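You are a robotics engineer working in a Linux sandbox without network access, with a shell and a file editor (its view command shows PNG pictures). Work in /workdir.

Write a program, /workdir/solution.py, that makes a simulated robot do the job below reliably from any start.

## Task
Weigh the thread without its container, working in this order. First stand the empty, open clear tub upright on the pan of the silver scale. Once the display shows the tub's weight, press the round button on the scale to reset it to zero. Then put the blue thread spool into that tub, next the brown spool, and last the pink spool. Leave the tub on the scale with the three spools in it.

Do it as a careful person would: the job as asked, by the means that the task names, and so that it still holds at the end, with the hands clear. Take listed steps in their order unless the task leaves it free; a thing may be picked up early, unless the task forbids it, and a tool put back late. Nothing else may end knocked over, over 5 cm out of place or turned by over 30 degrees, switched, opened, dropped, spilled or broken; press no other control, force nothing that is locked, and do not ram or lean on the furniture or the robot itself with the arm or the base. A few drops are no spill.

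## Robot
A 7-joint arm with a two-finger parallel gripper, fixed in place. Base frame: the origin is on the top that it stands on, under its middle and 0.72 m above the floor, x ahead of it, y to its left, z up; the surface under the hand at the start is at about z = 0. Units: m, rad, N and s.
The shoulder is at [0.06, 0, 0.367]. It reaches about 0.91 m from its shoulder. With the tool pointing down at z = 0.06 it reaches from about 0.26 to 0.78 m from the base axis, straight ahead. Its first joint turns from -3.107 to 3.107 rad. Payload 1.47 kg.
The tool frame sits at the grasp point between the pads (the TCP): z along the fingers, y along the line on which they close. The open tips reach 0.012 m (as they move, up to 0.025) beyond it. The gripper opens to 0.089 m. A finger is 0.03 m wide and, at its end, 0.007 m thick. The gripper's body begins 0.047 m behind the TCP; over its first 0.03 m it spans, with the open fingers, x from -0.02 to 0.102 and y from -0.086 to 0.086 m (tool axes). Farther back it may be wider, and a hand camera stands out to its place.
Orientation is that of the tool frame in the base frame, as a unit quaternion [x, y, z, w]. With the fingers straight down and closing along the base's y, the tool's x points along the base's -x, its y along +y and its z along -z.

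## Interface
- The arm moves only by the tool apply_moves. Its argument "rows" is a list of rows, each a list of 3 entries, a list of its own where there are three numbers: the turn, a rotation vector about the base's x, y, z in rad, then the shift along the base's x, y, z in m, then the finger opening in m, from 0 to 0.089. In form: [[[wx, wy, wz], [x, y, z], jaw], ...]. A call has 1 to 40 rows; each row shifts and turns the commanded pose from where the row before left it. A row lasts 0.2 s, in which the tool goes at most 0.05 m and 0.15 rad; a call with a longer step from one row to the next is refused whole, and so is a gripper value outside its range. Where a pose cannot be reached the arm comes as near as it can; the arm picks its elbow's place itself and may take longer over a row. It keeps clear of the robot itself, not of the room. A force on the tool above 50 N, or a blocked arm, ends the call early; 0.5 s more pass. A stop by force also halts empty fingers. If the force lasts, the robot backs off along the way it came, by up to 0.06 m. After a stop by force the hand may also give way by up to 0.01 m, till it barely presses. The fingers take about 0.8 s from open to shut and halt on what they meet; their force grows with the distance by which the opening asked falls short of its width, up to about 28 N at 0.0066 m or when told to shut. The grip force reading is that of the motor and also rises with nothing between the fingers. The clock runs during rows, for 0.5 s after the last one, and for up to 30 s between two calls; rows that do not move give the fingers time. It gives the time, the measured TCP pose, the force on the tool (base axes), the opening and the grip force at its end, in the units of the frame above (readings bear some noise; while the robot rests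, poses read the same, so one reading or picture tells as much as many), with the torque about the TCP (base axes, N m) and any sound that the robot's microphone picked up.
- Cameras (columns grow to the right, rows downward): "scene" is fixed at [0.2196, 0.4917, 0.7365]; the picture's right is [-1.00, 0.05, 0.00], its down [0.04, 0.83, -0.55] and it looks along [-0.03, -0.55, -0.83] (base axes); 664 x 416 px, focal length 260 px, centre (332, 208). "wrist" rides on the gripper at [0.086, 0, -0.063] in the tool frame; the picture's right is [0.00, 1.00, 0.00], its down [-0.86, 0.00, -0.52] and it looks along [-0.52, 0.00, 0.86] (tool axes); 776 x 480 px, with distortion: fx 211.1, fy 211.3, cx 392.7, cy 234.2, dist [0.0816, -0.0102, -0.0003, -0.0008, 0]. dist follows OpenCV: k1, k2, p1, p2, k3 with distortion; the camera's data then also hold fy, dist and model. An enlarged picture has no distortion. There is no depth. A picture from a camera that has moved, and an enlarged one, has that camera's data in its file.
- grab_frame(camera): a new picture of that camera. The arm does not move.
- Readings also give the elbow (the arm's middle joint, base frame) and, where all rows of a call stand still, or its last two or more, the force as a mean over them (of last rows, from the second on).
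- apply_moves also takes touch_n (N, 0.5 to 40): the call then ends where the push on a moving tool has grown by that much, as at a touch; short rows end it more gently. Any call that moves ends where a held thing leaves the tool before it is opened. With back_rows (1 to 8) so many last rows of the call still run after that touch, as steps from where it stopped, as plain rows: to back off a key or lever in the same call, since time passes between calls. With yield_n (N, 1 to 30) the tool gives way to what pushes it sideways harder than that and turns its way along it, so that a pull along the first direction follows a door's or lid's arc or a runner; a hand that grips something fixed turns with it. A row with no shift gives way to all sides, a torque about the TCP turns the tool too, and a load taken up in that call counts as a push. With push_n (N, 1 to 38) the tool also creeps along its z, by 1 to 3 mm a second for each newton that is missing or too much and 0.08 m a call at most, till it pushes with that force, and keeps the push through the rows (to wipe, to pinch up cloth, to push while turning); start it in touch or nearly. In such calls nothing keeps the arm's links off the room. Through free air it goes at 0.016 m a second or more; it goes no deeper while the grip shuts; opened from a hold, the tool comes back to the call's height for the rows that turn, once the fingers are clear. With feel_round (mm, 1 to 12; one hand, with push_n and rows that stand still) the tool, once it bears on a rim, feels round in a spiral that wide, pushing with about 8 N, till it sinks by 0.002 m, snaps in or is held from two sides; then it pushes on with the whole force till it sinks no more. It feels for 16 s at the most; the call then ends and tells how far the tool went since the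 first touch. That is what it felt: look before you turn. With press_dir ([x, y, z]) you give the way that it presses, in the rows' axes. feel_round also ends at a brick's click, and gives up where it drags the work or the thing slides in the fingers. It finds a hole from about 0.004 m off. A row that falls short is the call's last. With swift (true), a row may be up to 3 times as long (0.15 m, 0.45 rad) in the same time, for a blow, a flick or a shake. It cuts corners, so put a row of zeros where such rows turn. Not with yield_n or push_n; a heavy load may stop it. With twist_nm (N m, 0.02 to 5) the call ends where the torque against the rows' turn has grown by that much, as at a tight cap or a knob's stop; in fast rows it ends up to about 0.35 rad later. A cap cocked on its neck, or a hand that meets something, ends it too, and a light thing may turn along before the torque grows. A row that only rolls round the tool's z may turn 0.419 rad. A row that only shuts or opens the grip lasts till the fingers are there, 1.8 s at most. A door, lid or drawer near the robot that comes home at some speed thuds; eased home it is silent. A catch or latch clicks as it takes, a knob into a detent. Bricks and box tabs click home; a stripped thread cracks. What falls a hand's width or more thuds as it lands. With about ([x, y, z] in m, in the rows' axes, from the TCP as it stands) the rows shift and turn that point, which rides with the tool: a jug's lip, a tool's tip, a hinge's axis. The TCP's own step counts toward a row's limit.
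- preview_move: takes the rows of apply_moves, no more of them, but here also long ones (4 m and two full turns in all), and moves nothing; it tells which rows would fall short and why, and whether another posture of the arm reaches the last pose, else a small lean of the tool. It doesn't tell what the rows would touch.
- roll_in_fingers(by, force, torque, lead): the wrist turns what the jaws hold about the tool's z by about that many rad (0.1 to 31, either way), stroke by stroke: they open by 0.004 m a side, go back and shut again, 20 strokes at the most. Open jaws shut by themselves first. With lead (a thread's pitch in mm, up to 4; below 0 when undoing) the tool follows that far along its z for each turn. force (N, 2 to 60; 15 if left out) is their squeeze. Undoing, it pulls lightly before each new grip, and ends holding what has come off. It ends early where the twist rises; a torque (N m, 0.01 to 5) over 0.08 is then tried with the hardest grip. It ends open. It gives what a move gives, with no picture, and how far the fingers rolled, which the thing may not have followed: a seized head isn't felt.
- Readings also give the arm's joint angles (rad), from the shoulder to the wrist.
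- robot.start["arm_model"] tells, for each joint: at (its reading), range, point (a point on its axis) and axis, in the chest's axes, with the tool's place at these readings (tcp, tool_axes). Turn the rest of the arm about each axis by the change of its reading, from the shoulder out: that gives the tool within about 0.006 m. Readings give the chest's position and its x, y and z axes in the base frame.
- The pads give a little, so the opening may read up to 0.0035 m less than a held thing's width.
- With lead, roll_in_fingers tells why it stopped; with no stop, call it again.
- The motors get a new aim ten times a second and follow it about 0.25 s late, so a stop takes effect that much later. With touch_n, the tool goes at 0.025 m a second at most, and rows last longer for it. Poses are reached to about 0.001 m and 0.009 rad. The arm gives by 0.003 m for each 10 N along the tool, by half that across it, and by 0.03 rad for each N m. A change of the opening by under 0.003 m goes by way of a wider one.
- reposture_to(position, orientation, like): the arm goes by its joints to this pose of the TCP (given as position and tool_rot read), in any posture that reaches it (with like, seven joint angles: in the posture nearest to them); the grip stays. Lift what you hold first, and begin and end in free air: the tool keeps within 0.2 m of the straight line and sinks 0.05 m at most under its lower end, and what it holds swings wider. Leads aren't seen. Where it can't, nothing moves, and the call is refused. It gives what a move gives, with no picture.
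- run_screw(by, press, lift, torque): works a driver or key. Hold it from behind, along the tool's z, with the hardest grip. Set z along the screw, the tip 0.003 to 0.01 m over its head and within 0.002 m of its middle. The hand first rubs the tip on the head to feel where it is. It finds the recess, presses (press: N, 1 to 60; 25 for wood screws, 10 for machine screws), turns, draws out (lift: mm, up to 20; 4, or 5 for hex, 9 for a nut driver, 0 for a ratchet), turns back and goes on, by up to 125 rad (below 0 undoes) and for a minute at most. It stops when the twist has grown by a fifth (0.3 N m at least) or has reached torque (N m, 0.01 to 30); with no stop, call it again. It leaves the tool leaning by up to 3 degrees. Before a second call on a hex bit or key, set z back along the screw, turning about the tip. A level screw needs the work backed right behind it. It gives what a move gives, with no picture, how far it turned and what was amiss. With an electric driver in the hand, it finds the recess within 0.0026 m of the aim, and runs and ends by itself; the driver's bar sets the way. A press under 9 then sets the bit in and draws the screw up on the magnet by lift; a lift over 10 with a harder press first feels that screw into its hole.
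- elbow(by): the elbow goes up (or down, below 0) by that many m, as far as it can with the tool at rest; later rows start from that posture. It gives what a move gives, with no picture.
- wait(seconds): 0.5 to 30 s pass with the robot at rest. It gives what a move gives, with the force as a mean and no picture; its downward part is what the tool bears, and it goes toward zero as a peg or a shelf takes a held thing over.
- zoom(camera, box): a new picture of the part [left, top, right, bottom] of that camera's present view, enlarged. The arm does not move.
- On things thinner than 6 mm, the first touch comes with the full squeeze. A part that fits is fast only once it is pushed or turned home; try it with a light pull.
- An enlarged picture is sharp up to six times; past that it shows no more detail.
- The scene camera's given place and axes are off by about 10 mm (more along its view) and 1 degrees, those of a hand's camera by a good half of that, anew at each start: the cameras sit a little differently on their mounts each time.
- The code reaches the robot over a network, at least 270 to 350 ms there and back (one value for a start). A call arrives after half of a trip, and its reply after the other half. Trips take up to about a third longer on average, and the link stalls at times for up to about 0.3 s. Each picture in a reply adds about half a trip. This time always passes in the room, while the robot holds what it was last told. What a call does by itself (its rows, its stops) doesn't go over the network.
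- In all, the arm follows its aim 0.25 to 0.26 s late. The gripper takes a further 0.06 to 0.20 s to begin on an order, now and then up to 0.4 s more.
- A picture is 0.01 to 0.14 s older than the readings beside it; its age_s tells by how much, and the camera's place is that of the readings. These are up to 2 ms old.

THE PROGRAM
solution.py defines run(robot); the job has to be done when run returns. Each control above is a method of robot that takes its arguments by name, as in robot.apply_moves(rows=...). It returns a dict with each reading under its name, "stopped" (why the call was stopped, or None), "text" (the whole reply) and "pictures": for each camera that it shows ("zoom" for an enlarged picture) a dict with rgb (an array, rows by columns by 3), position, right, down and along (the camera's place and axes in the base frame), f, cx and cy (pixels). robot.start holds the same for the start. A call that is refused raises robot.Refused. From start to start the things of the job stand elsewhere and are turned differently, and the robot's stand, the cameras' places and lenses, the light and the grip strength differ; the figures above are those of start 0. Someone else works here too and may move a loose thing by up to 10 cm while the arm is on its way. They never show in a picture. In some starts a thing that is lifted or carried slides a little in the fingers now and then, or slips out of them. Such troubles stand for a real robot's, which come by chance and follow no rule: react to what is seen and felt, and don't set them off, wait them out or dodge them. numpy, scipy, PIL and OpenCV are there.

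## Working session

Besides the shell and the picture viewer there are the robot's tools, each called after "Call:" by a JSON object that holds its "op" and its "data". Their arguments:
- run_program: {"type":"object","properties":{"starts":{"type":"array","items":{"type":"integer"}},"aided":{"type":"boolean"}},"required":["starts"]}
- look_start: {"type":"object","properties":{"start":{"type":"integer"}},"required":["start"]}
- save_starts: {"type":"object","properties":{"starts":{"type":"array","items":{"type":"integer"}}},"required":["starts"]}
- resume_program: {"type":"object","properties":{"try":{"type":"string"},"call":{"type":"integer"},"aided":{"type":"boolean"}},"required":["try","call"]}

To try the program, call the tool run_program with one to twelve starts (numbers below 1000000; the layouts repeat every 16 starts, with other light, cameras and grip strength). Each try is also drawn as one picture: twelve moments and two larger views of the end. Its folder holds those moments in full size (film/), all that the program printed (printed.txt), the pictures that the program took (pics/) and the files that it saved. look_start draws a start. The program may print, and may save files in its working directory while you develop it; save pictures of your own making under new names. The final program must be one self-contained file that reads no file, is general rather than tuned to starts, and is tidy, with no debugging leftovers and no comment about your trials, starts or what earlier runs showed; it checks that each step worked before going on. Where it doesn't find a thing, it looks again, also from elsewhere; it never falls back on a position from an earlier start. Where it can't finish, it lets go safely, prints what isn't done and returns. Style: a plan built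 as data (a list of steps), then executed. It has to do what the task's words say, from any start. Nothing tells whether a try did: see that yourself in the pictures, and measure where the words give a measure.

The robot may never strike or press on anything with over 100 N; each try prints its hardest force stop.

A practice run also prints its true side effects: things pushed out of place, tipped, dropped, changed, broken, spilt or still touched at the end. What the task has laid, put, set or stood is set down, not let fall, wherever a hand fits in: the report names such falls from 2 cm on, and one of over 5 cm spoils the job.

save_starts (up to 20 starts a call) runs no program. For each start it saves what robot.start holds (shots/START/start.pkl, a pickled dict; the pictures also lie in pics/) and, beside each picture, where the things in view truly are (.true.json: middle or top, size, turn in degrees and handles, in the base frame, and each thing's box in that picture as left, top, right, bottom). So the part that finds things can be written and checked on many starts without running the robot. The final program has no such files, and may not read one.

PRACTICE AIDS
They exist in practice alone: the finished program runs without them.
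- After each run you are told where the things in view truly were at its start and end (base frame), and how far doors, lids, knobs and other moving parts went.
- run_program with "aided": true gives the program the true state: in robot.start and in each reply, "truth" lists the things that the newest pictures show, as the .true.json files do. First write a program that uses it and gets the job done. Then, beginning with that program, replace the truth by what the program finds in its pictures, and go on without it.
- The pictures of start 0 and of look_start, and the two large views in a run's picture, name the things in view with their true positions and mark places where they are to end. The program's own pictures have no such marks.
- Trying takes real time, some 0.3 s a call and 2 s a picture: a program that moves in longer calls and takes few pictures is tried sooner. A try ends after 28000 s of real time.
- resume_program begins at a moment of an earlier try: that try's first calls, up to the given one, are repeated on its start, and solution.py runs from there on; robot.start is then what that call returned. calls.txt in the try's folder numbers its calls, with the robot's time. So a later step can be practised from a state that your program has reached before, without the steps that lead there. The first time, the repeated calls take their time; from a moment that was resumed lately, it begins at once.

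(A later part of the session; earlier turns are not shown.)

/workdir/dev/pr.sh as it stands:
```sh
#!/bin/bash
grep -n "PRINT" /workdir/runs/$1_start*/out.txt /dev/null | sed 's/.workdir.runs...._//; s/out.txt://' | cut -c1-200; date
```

Call:
{"op": "run_program", "data": {"starts": [27,28,29,30,31,39], "aided": true}}

```text
start 27: the program ran to its end; ended at 295 s after 153 calls; force stops 0; side effects: none; picture: runs/008_start27/film.png
truly, at the start (base frame, m): sorting tub middle [0.322, -0.239, 0.02], turned -176.0 degrees; scale pan top [0.333, 0.245, 0.018], turned 48.0 degrees; scale tare button middle [0.447, 0.217, 0.019], slid to -0.0 (shut 0.0, open 0.002); thread spool middle [0.526, 0.23, 0.022], turned 171.0 degrees; thread spool middle [0.661, 0.299, 0.022], turned -95.0 degrees; thread spool middle [0.532, 0.1, 0.022], turned 34.0 degrees; 15 mm spare button middle [0.151, 0.476, 0.232], turned 49.0 degrees; 15 mm spare button middle [0.162, 0.49, 0.232], turned 127.0 degrees; 15 mm spare button middle [0.175, 0.503, 0.232], turned 94.0 degrees; 18 mm spare button middle [0.217, 0.544, 0.232], turned 58.0 degrees; 15 mm spare button middle [0.159, 0.518, 0.232], turned 94.0 degrees; 18 mm spare button middle [0.234, 0.557, 0.232], turned 83.0 degrees; 18 mm spare button middle [0.248, 0.572, 0.232], turned 94.0 degrees; top second notions cabinet drawer middle [0.129, 0.524, 0.248], slid to 0.0 (shut 0.0, open 0.125); 15 mm spare button middle [0.151, 0.476, 0.159], turned 118.0 degrees; 15 mm spare button middle [0.162, 0.489, 0.159], turned 111.0 degrees
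truly, at the end (base frame, m): sorting tub middle [0.334, 0.244, 0.038], turned -48.0 degrees; scale pan top [0.333, 0.245, 0.018], turned 48.0 degrees; scale tare button middle [0.447, 0.217, 0.019], slid to -0.0 (shut 0.0, open 0.002); thread spool middle [0.311, 0.223, 0.042], turned -173.0 degrees; thread spool middle [0.333, 0.242, 0.042], turned -80.0 degrees; thread spool middle [0.355, 0.262, 0.042], turned 66.0 degrees; scale middle [0.347, 0.233, 0.009], turned 48.0 degrees; shirt button tub lid middle [0.255, 0.085, 0.039], turned 53.0 degrees; 11 mm shirt button middle [0.276, 0.083, 0.004], turned 94.0 degrees; shirt button tub middle [0.255, 0.085, 0.02], turned 53.0 degrees; 11 mm shirt button middle [0.263, 0.095, 0.004], turned 94.0 degrees; 11 mm shirt button middle [0.253, 0.107, 0.004], turned 135.0 degrees; 11 mm shirt button middle [0.265, 0.073, 0.004], turned 127.0 degrees; 11 mm shirt button middle [0.256, 0.084, 0.004], turned 111.0 degrees; 11 mm shirt button middle [0.242, 0.097, 0.004], turned 103.0 degrees; 11 mm shirt button middle [0.258, 0.062, 0.004], turned 49.0 degrees
truly, parts that move: scale tare button slides from 0 (shut) to 2 (open) mm: -0 at the start, -0 to 1.4 on the way, -0 at the end; top second notions cabinet drawer slides from 0 (shut) to 125 (open) mm: 0 at the start, 0 to 0 on the way, 0 at the end

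start 28: the program ran to its end; ended at 282 s after 141 calls; force stops 0; side effects: none; picture: runs/008_start28/film.png
truly, at the start (base frame, m): sorting tub middle [0.36, -0.098, 0.02], turned 165.0 degrees; scale pan top [0.333, 0.316, 0.018], turned 48.0 degrees; scale tare button middle [0.447, 0.287, 0.019], slid to -0.0 (shut 0.0, open 0.002); thread spool middle [0.535, 0.193, 0.022], turned 114.0 degrees; thread spool middle [0.632, 0.314, 0.022], turned 120.0 degrees; thread spool middle [0.459, 0.001, 0.022], turned -135.0 degrees; scale middle [0.347, 0.304, 0.009], turned 48.0 degrees; shirt button tub lid middle [0.255, 0.156, 0.039], turned 53.0 degrees; shirt button tub middle [0.255, 0.156, 0.02], turned 53.0 degrees; 11 mm shirt button middle [0.276, 0.154, 0.004], turned 94.0 degrees; yellow lid middle [0.495, 0.495, 0.004], turned 49.0 degrees; 11 mm shirt button middle [0.263, 0.166, 0.004], turned 94.0 degrees; 11 mm shirt button middle [0.253, 0.177, 0.004], turned 135.0 degrees; 11 mm shirt button middle [0.256, 0.155, 0.004], turned 111.0 degrees; 11 mm shirt button middle [0.265, 0.144, 0.004], turned 127.0 degrees; 11 mm shirt button middle [0.242, 0.167, 0.004], turned 103.0 degrees
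truly, at the end (base frame, m): sorting tub middle [0.332, 0.316, 0.038], turned -41.0 degrees; scale pan top [0.333, 0.316, 0.018], turned 48.0 degrees; scale tare button middle [0.447, 0.287, 0.019], slid to -0.0 (shut 0.0, open 0.002); thread spool middle [0.312, 0.293, 0.042], turned 141.0 degrees; thread spool middle [0.331, 0.315, 0.042], turned 139.0 degrees; thread spool middle [0.351, 0.339, 0.042], turned -86.0 degrees; scale middle [0.347, 0.304, 0.009], turned 48.0 degrees; shirt button tub lid middle [0.255, 0.156, 0.039], turned 53.0 degrees; 11 mm shirt button middle [0.276, 0.154, 0.004], turned 94.0 degrees; shirt button tub middle [0.255, 0.156, 0.02], turned 53.0 degrees; 11 mm shirt button middle [0.263, 0.166, 0.004], turned 94.0 degrees; 11 mm shirt button middle [0.253, 0.177, 0.004], turned 135.0 degrees; 11 mm shirt button middle [0.265, 0.144, 0.004], turned 127.0 degrees; 11 mm shirt button middle [0.256, 0.155, 0.004], turned 111.0 degrees; 11 mm shirt button middle [0.242, 0.167, 0.004], turned 103.0 degrees; 11 mm shirt button middle [0.258, 0.133, 0.004], turned 49.0 degrees
truly, parts that move: scale tare button slides from 0 (shut) to 2 (open) mm: -0 at the start, -0 to 1.3 on the way, -0 at the end

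start 29: the program ran to its end; ended at 338 s after 158 calls; force stops 3, the hardest at 58 N; side effects: sorting tub tipped; picture: runs/008_start29/film.png
truly, at the start (base frame, m): sorting tub middle [0.332, -0.141, 0.02], turned 14.0 degrees; scale pan top [0.333, 0.245, 0.018], turned 48.0 degrees; scale tare button middle [0.447, 0.217, 0.019], slid to -0.0 (shut 0.0, open 0.002); thread spool middle [0.516, 0.153, 0.022], turned 6.0 degrees; thread spool middle [0.605, 0.247, 0.022], turned -38.0 degrees; thread spool middle [0.448, 0.058, 0.022], turned 14.0 degrees; scale middle [0.347, 0.233, 0.009], turned 48.0 degrees; yellow lid middle [0.495, 0.424, 0.004], turned 49.0 degrees; top third notions cabinet drawer middle [0.197, 0.593, 0.248], slid to 0.0 (shut 0.0, open 0.125); top second notions cabinet drawer middle [0.129, 0.524, 0.248], slid to 0.0 (shut 0.0, open 0.125); 18 mm spare button middle [0.287, 0.612, 0.159], turned 133.0 degrees; 18 mm spare button middle [0.3, 0.625, 0.159], turned 79.0 degrees; top right notions cabinet drawer middle [0.266, 0.661, 0.248], slid to 0.0 (shut 0.0, open 0.125); 18 mm spare button middle [0.268, 0.629, 0.159], turned 88.0 degrees; second third notions cabinet drawer middle [0.197, 0.593, 0.175], slid to 0.0 (shut 0.0, open 0.125); second second notions cabinet drawer middle [0.129, 0.524, 0.175], slid to 0.0 (shut 0.0, open 0.125)
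truly, at the end (base frame, m): sorting tub middle [0.378, 0.06, 0.035], turned 104.0 degrees; scale pan top [0.333, 0.245, 0.018], turned 48.0 degrees; scale tare button middle [0.447, 0.217, 0.019], slid to -0.0 (shut 0.0, open 0.002); thread spool middle [0.516, 0.153, 0.022], turned 6.0 degrees; thread spool middle [0.605, 0.247, 0.022], turned -38.0 degrees; thread spool middle [0.45, 0.057, 0.022], turned 14.0 degrees; 15 mm spare button middle [0.175, 0.504, 0.232], turned 94.0 degrees; 15 mm spare button middle [0.161, 0.49, 0.232], turned 127.0 degrees; 15 mm spare button middle [0.151, 0.477, 0.232], turned 49.0 degrees; 15 mm spare button middle [0.177, 0.501, 0.159], turned 70.0 degrees; 15 mm spare button middle [0.162, 0.489, 0.159], turned 111.0 degrees; 15 mm spare button middle [0.151, 0.476, 0.159], turned 118.0 degrees; 15 mm spare button middle [0.149, 0.504, 0.232], turned 111.0 degrees; 15 mm spare button middle [0.135, 0.494, 0.232], turned 45.0 degrees; 15 mm spare button middle [0.148, 0.505, 0.159], turned 83.0 degrees; 15 mm spare button middle [0.136, 0.492, 0.159], turned 58.0 degrees
truly, parts that move: scale tare button slides from 0 (shut) to 2 (open) mm: -0 at the start, -0 to -0 on the way, -0 at the end; top third notions cabinet drawer slides from 0 (shut) to 125 (open) mm: 0 at the start, 0 to 0 on the way, 0 at the end; top second notions cabinet drawer slides from 0 (shut) to 125 (open) mm: 0 at the start, 0 to 0 on the way, -0 at the end; top right notions cabinet drawer slides from 0 (shut) to 125 (open) mm: 0 at the start, 0 to 0 on the way, 0 at the end; second third notions cabinet drawer slides from 0 (shut) to 125 (open) mm: 0 at the start, 0 to 0 on the way, 0 at the end; second second notions cabinet drawer slides from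 0 (shut) to 125 (open) mm: 0 at the start, 0 to 0 on the way, 0 at the end; second right notions cabinet drawer slides from 0 (shut) to 125 (open) mm: 0 at the start, 0 to 0 on the way, 0 at the end

start 30: the program ran to its end; ended at 276 s after 137 calls; force stops 0; side effects: none; picture: runs/008_start30/film.png
truly, at the start (base frame, m): sorting tub middle [0.328, -0.098, 0.02], turned -100.0 degrees; scale pan top [0.333, 0.316, 0.018], turned 48.0 degrees; scale tare button middle [0.447, 0.287, 0.019], slid to -0.0 (shut 0.0, open 0.002); thread spool middle [0.484, 0.353, 0.022], turned 107.0 degrees; thread spool middle [0.677, 0.261, 0.022], turned -150.0 degrees; thread spool middle [0.446, -0.053, 0.022], turned 39.0 degrees; 20 mm spare flower button middle [0.08, 0.473, 0.159], turned 117.0 degrees; 20 mm spare flower button middle [0.098, 0.489, 0.159], turned 84.0 degrees; 20 mm spare flower button middle [0.113, 0.506, 0.159], turned 111.0 degrees; top left notions cabinet drawer middle [0.06, 0.526, 0.248], slid to 0.0 (shut 0.0, open 0.125); 20 mm spare flower button middle [0.077, 0.509, 0.159], turned 111.0 degrees; 15 mm spare button middle [0.162, 0.561, 0.232], turned 127.0 degrees; 20 mm spare flower button middle [0.095, 0.525, 0.159], turned 103.0 degrees; 15 mm spare button middle [0.175, 0.574, 0.232], turned 94.0 degrees; second left notions cabinet drawer middle [0.06, 0.526, 0.175], slid to 0.0 (shut 0.0, open 0.125); 20 mm spare domed button middle [0.08, 0.475, 0.086], turned 91.0 degrees
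truly, at the end (base frame, m): sorting tub middle [0.332, 0.319, 0.038], turned -41.0 degrees; scale pan top [0.333, 0.316, 0.018], turned 48.0 degrees; scale tare button middle [0.447, 0.287, 0.019], slid to -0.0 (shut 0.0, open 0.002); thread spool middle [0.312, 0.295, 0.042], turned 117.0 degrees; thread spool middle [0.329, 0.32, 0.042], turned -122.0 degrees; thread spool middle [0.351, 0.343, 0.042], turned 96.0 degrees; scale middle [0.347, 0.304, 0.009], turned 48.0 degrees; shirt button tub lid middle [0.255, 0.156, 0.039], turned 53.0 degrees; 11 mm shirt button middle [0.276, 0.154, 0.004], turned 94.0 degrees; shirt button tub middle [0.255, 0.156, 0.02], turned 53.0 degrees; 11 mm shirt button middle [0.263, 0.166, 0.004], turned 94.0 degrees; 11 mm shirt button middle [0.253, 0.177, 0.004], turned 135.0 degrees; 11 mm shirt button middle [0.265, 0.144, 0.004], turned 127.0 degrees; 11 mm shirt button middle [0.256, 0.155, 0.004], turned 111.0 degrees; 11 mm shirt button middle [0.242, 0.167, 0.004], turned 103.0 degrees; 11 mm shirt button middle [0.258, 0.133, 0.004], turned 49.0 degrees
truly, parts that move: scale tare button slides from 0 (shut) to 2 (open) mm: -0 at the start, -0 to 1.6 on the way, -0 at the end; top left notions cabinet drawer slides from 0 (shut) to 125 (open) mm: 0 at the start, 0 to 0 on the way, 0 at the end; second left notions cabinet drawer slides from 0 (shut) to 125 (open) mm: 0 at the start, 0 to 0 on the way, 0 at the end

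start 31: the program ran to its end; ended at 272 s after 142 calls; force stops 0; side effects: none; picture: runs/008_start31/film.png
truly, at the start (base frame, m): sorting tub middle [0.365, -0.161, 0.02], turned -67.0 degrees; scale pan top [0.333, 0.245, 0.018], turned 48.0 degrees; scale tare button middle [0.447, 0.217, 0.019], slid to -0.0 (shut 0.0, open 0.002); thread spool middle [0.541, 0.199, 0.022], turned 129.0 degrees; thread spool middle [0.617, 0.23, 0.022], turned -160.0 degrees; thread spool middle [0.537, 0.009, 0.022], turned 23.0 degrees; sorting tub lid middle [0.205, -0.028, 0.004], turned 129.0 degrees; shirt button tub lid middle [0.255, 0.085, 0.039], turned 53.0 degrees; 11 mm shirt button middle [0.258, 0.062, 0.004], turned 49.0 degrees; 11 mm shirt button middle [0.265, 0.073, 0.004], turned 127.0 degrees; 11 mm shirt button middle [0.276, 0.083, 0.004], turned 94.0 degrees; shirt button tub middle [0.255, 0.085, 0.02], turned 53.0 degrees; 11 mm shirt button middle [0.256, 0.084, 0.004], turned 111.0 degrees; 11 mm shirt button middle [0.244, 0.076, 0.004], turned 45.0 degrees; 11 mm shirt button middle [0.263, 0.095, 0.004], turned 94.0 degrees; 11 mm shirt button middle [0.233, 0.086, 0.004], turned 48.0 degrees
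truly, at the end (base frame, m): sorting tub middle [0.331, 0.244, 0.038], turned -48.0 degrees; scale pan top [0.333, 0.245, 0.018], turned 48.0 degrees; scale tare button middle [0.447, 0.217, 0.019], slid to -0.0 (shut 0.0, open 0.002); thread spool middle [0.308, 0.224, 0.042], turned 147.0 degrees; thread spool middle [0.33, 0.243, 0.042], turned -141.0 degrees; thread spool middle [0.353, 0.264, 0.042], turned 64.0 degrees; scale middle [0.347, 0.233, 0.009], turned 48.0 degrees; shirt button tub lid middle [0.255, 0.085, 0.039], turned 53.0 degrees; 11 mm shirt button middle [0.276, 0.083, 0.004], turned 94.0 degrees; shirt button tub middle [0.255, 0.085, 0.02], turned 53.0 degrees; 11 mm shirt button middle [0.263, 0.095, 0.004], turned 94.0 degrees; 11 mm shirt button middle [0.253, 0.107, 0.004], turned 135.0 degrees; 11 mm shirt button middle [0.265, 0.073, 0.004], turned 127.0 degrees; 11 mm shirt button middle [0.256, 0.084, 0.004], turned 111.0 degrees; 11 mm shirt button middle [0.242, 0.097, 0.004], turned 103.0 degrees; 11 mm shirt button middle [0.258, 0.062, 0.004], turned 49.0 degrees
truly, parts that move: scale tare button slides from 0 (shut) to 2 (open) mm: -0 at the start, -0 to 1.5 on the way, -0 at the end; top third notions cabinet drawer slides from 0 (shut) to 125 (open) mm: 0 at the start, 0 to 0 on the way, 0 at the end

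start 39: the program ran to its end; ended at 416 s after 208 calls; force stops 0; side effects: none; picture: runs/008_start39/film.png
truly, at the start (base frame, m): sorting tub middle [0.309, 0.084, 0.02], turned -55.0 degrees; scale pan top [0.709, 0.338, 0.018], turned 3.0 degrees; scale tare button middle [0.769, 0.237, 0.019], slid to -0.0 (shut 0.0, open 0.002); thread spool middle [0.82, 0.134, 0.022], turned -73.0 degrees; thread spool middle [0.896, 0.076, 0.022], turned -166.0 degrees; thread spool middle [0.634, 0.037, 0.022], turned 57.0 degrees; sorting tub lid middle [0.425, 0.235, 0.004], turned 84.0 degrees; shirt button tub lid middle [0.54, 0.28, 0.039], turned 8.0 degrees; 11 mm shirt button middle [0.526, 0.262, 0.004], turned 4.0 degrees; 11 mm shirt button middle [0.539, 0.264, 0.004], turned 82.0 degrees; 11 mm shirt button middle [0.554, 0.264, 0.004], turned 49.0 degrees; shirt button tub middle [0.54, 0.28, 0.02], turned 8.0 degrees; 11 mm shirt button middle [0.527, 0.281, 0.004], turned 0.0 degrees; 11 mm shirt button middle [0.541, 0.278, 0.004], turned 66.0 degrees; 11 mm shirt button middle [0.553, 0.281, 0.004], turned 49.0 degrees; 11 mm shirt button middle [0.526, 0.297, 0.004], turned 3.0 degrees
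truly, at the end (base frame, m): sorting tub middle [0.708, 0.332, 0.038], turned -62.0 degrees; scale pan top [0.709, 0.338, 0.018], turned 3.0 degrees; scale tare button middle [0.769, 0.237, 0.019], slid to -0.0 (shut 0.0, open 0.002); thread spool middle [0.681, 0.318, 0.042], turned -55.0 degrees; thread spool middle [0.709, 0.334, 0.042], turned -143.0 degrees; thread spool middle [0.735, 0.346, 0.042], turned 77.0 degrees; scale middle [0.71, 0.32, 0.009], turned 3.0 degrees; shirt button tub lid middle [0.54, 0.28, 0.039], turned 8.0 degrees; 11 mm shirt button middle [0.554, 0.264, 0.004], turned 49.0 degrees; shirt button tub middle [0.54, 0.28, 0.02], turned 8.0 degrees; 11 mm shirt button middle [0.553, 0.281, 0.004], turned 49.0 degrees; 11 mm shirt button middle [0.554, 0.297, 0.004], turned 90.0 degrees; 11 mm shirt button middle [0.539, 0.264, 0.004], turned 82.0 degrees; 11 mm shirt button middle [0.541, 0.278, 0.004], turned 66.0 degrees; 11 mm shirt button middle [0.539, 0.298, 0.004], turned 58.0 degrees; 11 mm shirt button middle [0.526, 0.262, 0.004], turned 4.0 degrees
truly, parts that move: scale tare button slides from 0 (shut) to 2 (open) mm: -0 at the start, -0 to 1.4 on the way, -0 at the end; top second notions cabinet drawer slides from 0 (shut) to 125 (open) mm: 0 at the start, 0 to 0 on the way, 0 at the end; top left notions cabinet drawer slides from 0 (shut) to 125 (open) mm: 0 at the start, 0 to 0 on the way, 0 at the end
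```

```bash
/workdir/dev/pr.sh 008
```

```text
start27/68:PRINT stand the tub on the pan: something is no longer where it was
start29/66:PRINT stand the tub on the pan: the arm fell short of its aim
start29/91:PRINT stand the tub on the pan: it slipped out of the fingers
start29/183:PRINT stand the tub on the pan: it is not to be seen
start29/274:PRINT stand the tub on the pan: stopped in row 13: the force on the tool passed its limit at 54 N (the readings are from after the stop); the commanded pose is now the measured one
start29/277:PRINT stand the tub on the pan: stopped in row 5: the force on the tool passed its limit at 58 N (the readings are from after the stop); the commanded pose is now the measured one
start29/310:PRINT stand the tub on the pan: the arm fell short of its aim
start29/387:PRINT stand the tub on the pan: stopped in row 11: the force on the tool passed its limit at 50 N (the readings are from after the stop); the commanded pose is now the measured one
start29/389:PRINT Not done: stand the tub on the pan; wait for the tub's weight; reset the scale to zero; put the blue spool into the tub; put the brown spool into the tub; put the pink spool into the
start39/7:PRINT find the scale: the arm fell short of its aim
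start39/311:PRINT put the pink spool into the tub: the spool met something above the tub's floor
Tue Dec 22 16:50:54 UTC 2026
```

```bash
cd /workdir && sed -n 52,92p runs/008_start29/out.txt | grep -v "fit_" | cut -c1-250; sed -n 266,312p runs/008_start29/out.txt | grep -v "fit_" | cut -c1-330; sed -n 1,8p runs/008_start39/out.txt | cut -c1-300
```

```text
apply 57.3 24  [0.2665, -0.198, 0.1354] [-44.   0.   0.] 0.0888 0.2 [-0.4 -0.2 -0.4  2.9 -0.2  0.4  0.1]  
apply 60.0 7  [0.3443, -0.0574, 0.1387] [-11.   0.  -0.] 0.0888 0.1 [-0.1 -0.2 -0.1  2.9 -0.1  0.4  0.1]  
 # recognise_tub ((V11, V12), [ 0.3322 -0.1425  0.    ], 0.150) -> <[ 0.3323 -0.1424  0.    ] y104 t0> ERR [ 0.3 -1.4 -0. ] tilt 0 0.8s
 # inspect (tub, [ 0.3322 -0.1425  0.    ]) -> {'tub'}  0.9s
preview every row is in reach
 # tub_grasp () -> <[ 0.3323 -0.1424  0.034 ] y-76 t0>  0.0s
apply 65.5 15  [0.3313, -0.1439, 0.0577] [-76.  -0.   0.] 0.0888 0.1 [-0.4  0.2 -0.1  2.8  0.2  0.1  0.7]  
PRINT stand the tub on the pan: the arm fell short of its aim
apply 67.3 5  [0.3311, -0.1434, 0.1277] [-77.  -0.   0.] 0.0888 0.1 [-0.3 -0.1 -0.2  2.8 -0.   0.4  0.9]  
apply 69.5 7  [0.2699, -0.1981, 0.1354] [-43.  -0.  -0.] 0.0888 0.0 [-0.4 -0.2 -0.4  2.9 -0.2  0.4  0.1]  
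apply 72.2 7  [0.3417, -0.0582, 0.1338] [-12.  -0.   0.] 0.0888 0.0 [-0.  -0.2 -0.2  2.9 -0.1  0.4  0.1]  
 # recognise_tub ((V13, V14), [ 0.3323 -0.1424  0.    ], 0.150) -> <[ 0.3325 -0.1426  0.    ] y104 t0> ERR [ 0.5 -1.6  0. ] tilt 0 0.8s
 # inspect (tub, [ 0.3323 -0.1424  0.    ]) -> {'tub'}  0.8s
preview every row is in reach
 # tub_grasp () -> <[ 0.3325 -0.1426  0.034 ] y-76 t0>  0.0s
apply 77.6 15  [0.3298, -0.1433, 0.0664] [-76.  -0.  -0.] 0.0888 0.1 [-0.2  0.2 -0.2  2.8  0.3  0.1  0.6]  
 # follow (tub) -> [-0.0002  0.0009  0.    ] ERR [ 0.3 -0.7 -0. ] tilt 0 0.1s
apply 79.6 3  [0.3319, -0.1415, 0.0662] [-76.  -0.  -0.] 0.0888 0.1 [-0.2  0.2 -0.2  2.8  0.3  0.1  0.7]  
apply 83.0 13 2.5 [0.334, -0.141, 0.0344] [-76.  -0.  -0.] 0.0888 0.1 [-0.4  0.4 -0.   2.8  0.4  0.   0.6]  
 # follow (tub) -> [-0.0003 -0.0012  0.    ] ERR [ 0.  -1.9 -0. ] tilt 0 0.1s
apply 85.5 2  [0.3342, -0.141, 0.0361] [-76.   0.   0.] 0.0757 12.0 [-0.4  0.4 -0.   2.8  0.4  0.   0.6]  
apply 87.3 5  [0.3317, -0.1416, 0.0984] [-76.   0.  -0.] 0.0757 9.0 [-0.1  0.1 -0.3  2.8  0.1  0.3  0.8]  
apply 91.0 24  [0.3873, 0.1154, 0.0986] [3. 0. 0.] 0.0728 0.1 [ 0.2  0.1  0.1  2.7 -0.   0.3  0.3] stopped in row 15: the held thing left the tool; t 
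PRINT stand the tub on the pan: it slipped out of the fingers
apply 92.7 4  [0.3871, 0.1148, 0.1248] [3. 0. 0.] 0.0728 0.2 [0.2 0.  0.1 2.7 0.  0.4 0.3]  
 # recognise_tub ((V42, V43), [0.8207 0.4123 0.    ], 0.150) -> None  5.8s
 # inspect (tub, [0.8207 0.4123 0.    ]) -> set()  5.9s
apply 237.2 13  [0.2791, 0.4519, 0.1405] [60. -0.  0.] 0.0854 1.6 [ 0.9  0.4  0.2  2.1 -0.1  0.6  0.2] stopped in row 13: the force on the tool passed it [('stops so far', '1, the hardest at 54 N')]
 ! inspect stopped in row 13: the force on the tool passed its limit at 54 N (the readings are from after the stop); the commanded pose is now the measured one
PRINT stand the tub on the pan: stopped in row 13: the force on the tool passed its limit at 54 N (the readings are from after the stop); the commanded pose is now the measured one
apply 238.6 1  [0.2809, 0.4509, 0.1394] [61. -0.  0.] 0.0881 0.0 [ 0.9  0.4  0.2  2.1 -0.1  0.6  0.2]  [('stops so far', '1, the hardest at 54 N')]
apply 240.3 5  [0.28, 0.4338, 0.1939] [59. -4. -5.] 0.0875 0.0 [ 0.9  0.3  0.2  2.1 -0.2  0.9  0.2] stopped in row 5: the force on the tool passed its [('stops so far', '2, the hardest at 58 N')]
PRINT stand the tub on the pan: stopped in row 5: the force on the tool passed its limit at 58 N (the readings are from after the stop); the commanded pose is now the measured one
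apply 241.7 1  [0.2814, 0.434, 0.194] [59. -3. -4.] 0.0869 0.2 [ 0.9  0.3  0.2  2.1 -0.2  0.9  0.2]  [('stops so far', '2, the hardest at 58 N')]
apply 243.3 4  [0.2802, 0.4369, 0.2535] [60. -3. -3.] 0.0884 0.0 [ 0.9  0.2  0.3  2.  -0.1  1.   0.2]  [('stops so far', '2, the hardest at 58 N')]
preview every row is in reach
apply 247.1 13  [0.5155, 0.1403, 0.3408] [60. -3. -3.] 0.0884 0.0 [ 0.4  0.  -0.1  2.  -0.1  1.1 -0.7]  [('stops so far', '2, the hardest at 58 N')]
repos 248.8 0  [0.5182, 0.1418, 0.3402] [17. -0.  0.] 0.0884 0.1 [ 0.4  0.  -0.1  2.   0.   1.1  0. ]  [('stops so far', '2, the hardest at 58 N')]
apply 251.4 9  [0.3857, 0.0285, 0.1353] [ 6. -0. -0.] 0.0884 0.1 [ 0.3 -0.  -0.2  2.8 -0.   0.4  0. ]  [('stops so far', '2, the hardest at 58 N')]
apply 254.2 7  [0.3345, 0.1802, 0.1347] [33.  0.  0.] 0.0884 0.1 [ 0.5 -0.   0.1  2.8  0.   0.4 -0. ]  [('stops so far', '2, the hardest at 58 N')]
 # recognise_tub ((V44, V45), [0.3873 0.1154 0.0215], 0.150) -> None  3.4s
 # recognise_spool (blue, (V44, V45), [0.3873 0.1154 0.0215]) -> None  0.5s
 # recognise_spool (pink, (V44, V45), [0.3873 0.1154 0.0215]) -> <[0.4508 0.0553 0.0204] y0 t0> ERR [ 0.8 -1.7 -1.6] tilt 0 0.1s
 # inspect (tub, [0.3873 0.1154 0.0215]) -> {'pink'}  4.0s
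apply 263.6 21  [0.202, -0.369, 0.2772] [-68.   8.  -0.] 0.0884 0.0 [-0.5 -0.3 -0.6  2.5 -0.3  0.8  0.2]  [('stops so far', '2, the hardest at 58 N')]
apply 267.2 11  [0.5051, -0.372, 0.2822] [-40.  23.  -0.] 0.0884 0.1 [-0.2  0.2 -0.5  2.1  0.2  0.5 -0.1]  [('stops so far', '2, the hardest at 58 N')]
apply 270.9 12  [0.7308, -0.1034, 0.2797] [-9. 32.  0.] 0.0884 0.0 [ 0.   0.4 -0.2  1.8  0.2  0.3 -0.1]  [('stops so far', '2, the hardest at 58 N')]
apply 274.4 11  [0.7199, 0.2386, 0.2853] [20. 32. -0.] 0.0884 0.1 [ 0.4  0.5 -0.   1.7  0.   0.4 -0. ]  [('stops so far', '2, the hardest at 58 N')]
PRINT stand the tub on the pan: the arm fell short of its aim
apply 275.4 1  [0.7198, 0.2385, 0.2848] [20. 31. -0.] 0.0884 0.0 [ 0.4  0.5 -0.   1.7  0.   0.4 -0. ]  [('stops so far', '2, the hardest at 58 N')]
apply 276.5 1  [0.7198, 0.2385, 0.2849] [20. 31. -0.] 0.0884 0.0 [ 0.4  0.5 -0.   1.7  0.   0.4 -0. ]  [('stops so far', '2, the hardest at 58 N')]
apply 0.9 1  [0.4627, -0.0017, 0.2587] [180.  -0.   0.] 0.0886 0.1 [ 1.5 -0.7 -1.3  2.3 -0.8  1.1 -2.6]  
preview every row is in reach
apply 3.1 5  [0.5408, 0.0003, 0.3409] [180.  -0.   0.] 0.0886 0.0 [ 1.8 -0.6 -1.5  1.9 -0.6  1.3 -2.7]  
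repos 7.1 0  [0.5406, -0.0025, 0.3402] [-1.  0.  0.] 0.0886 0.1 [ 0.2  0.  -0.2  2.   0.   1.1  0. ]  
apply 9.9 10  [0.475, 0.282, 0.3228] [35. 26. -0.] 0.0886 0.0 [ 0.5 -0.1  0.1  2.4  0.   0.5 -0. ]  
apply 13.3 10  [0.6328, 0.0573, 0.3158] [ 6. 32.  0.] 0.0886 0.1 [ 0.2  0.1 -0.1  2.2  0.   0.3 -0. ]  
PRINT find the scale: the arm fell short of its aim
apply 14.4 1  [0.6326, 0.0576, 0.3159] [ 6. 32. -0.] 0.0886 0.0 [ 0.2  0.1 -0.1  2.2  0.   0.3 -0. ]  
```

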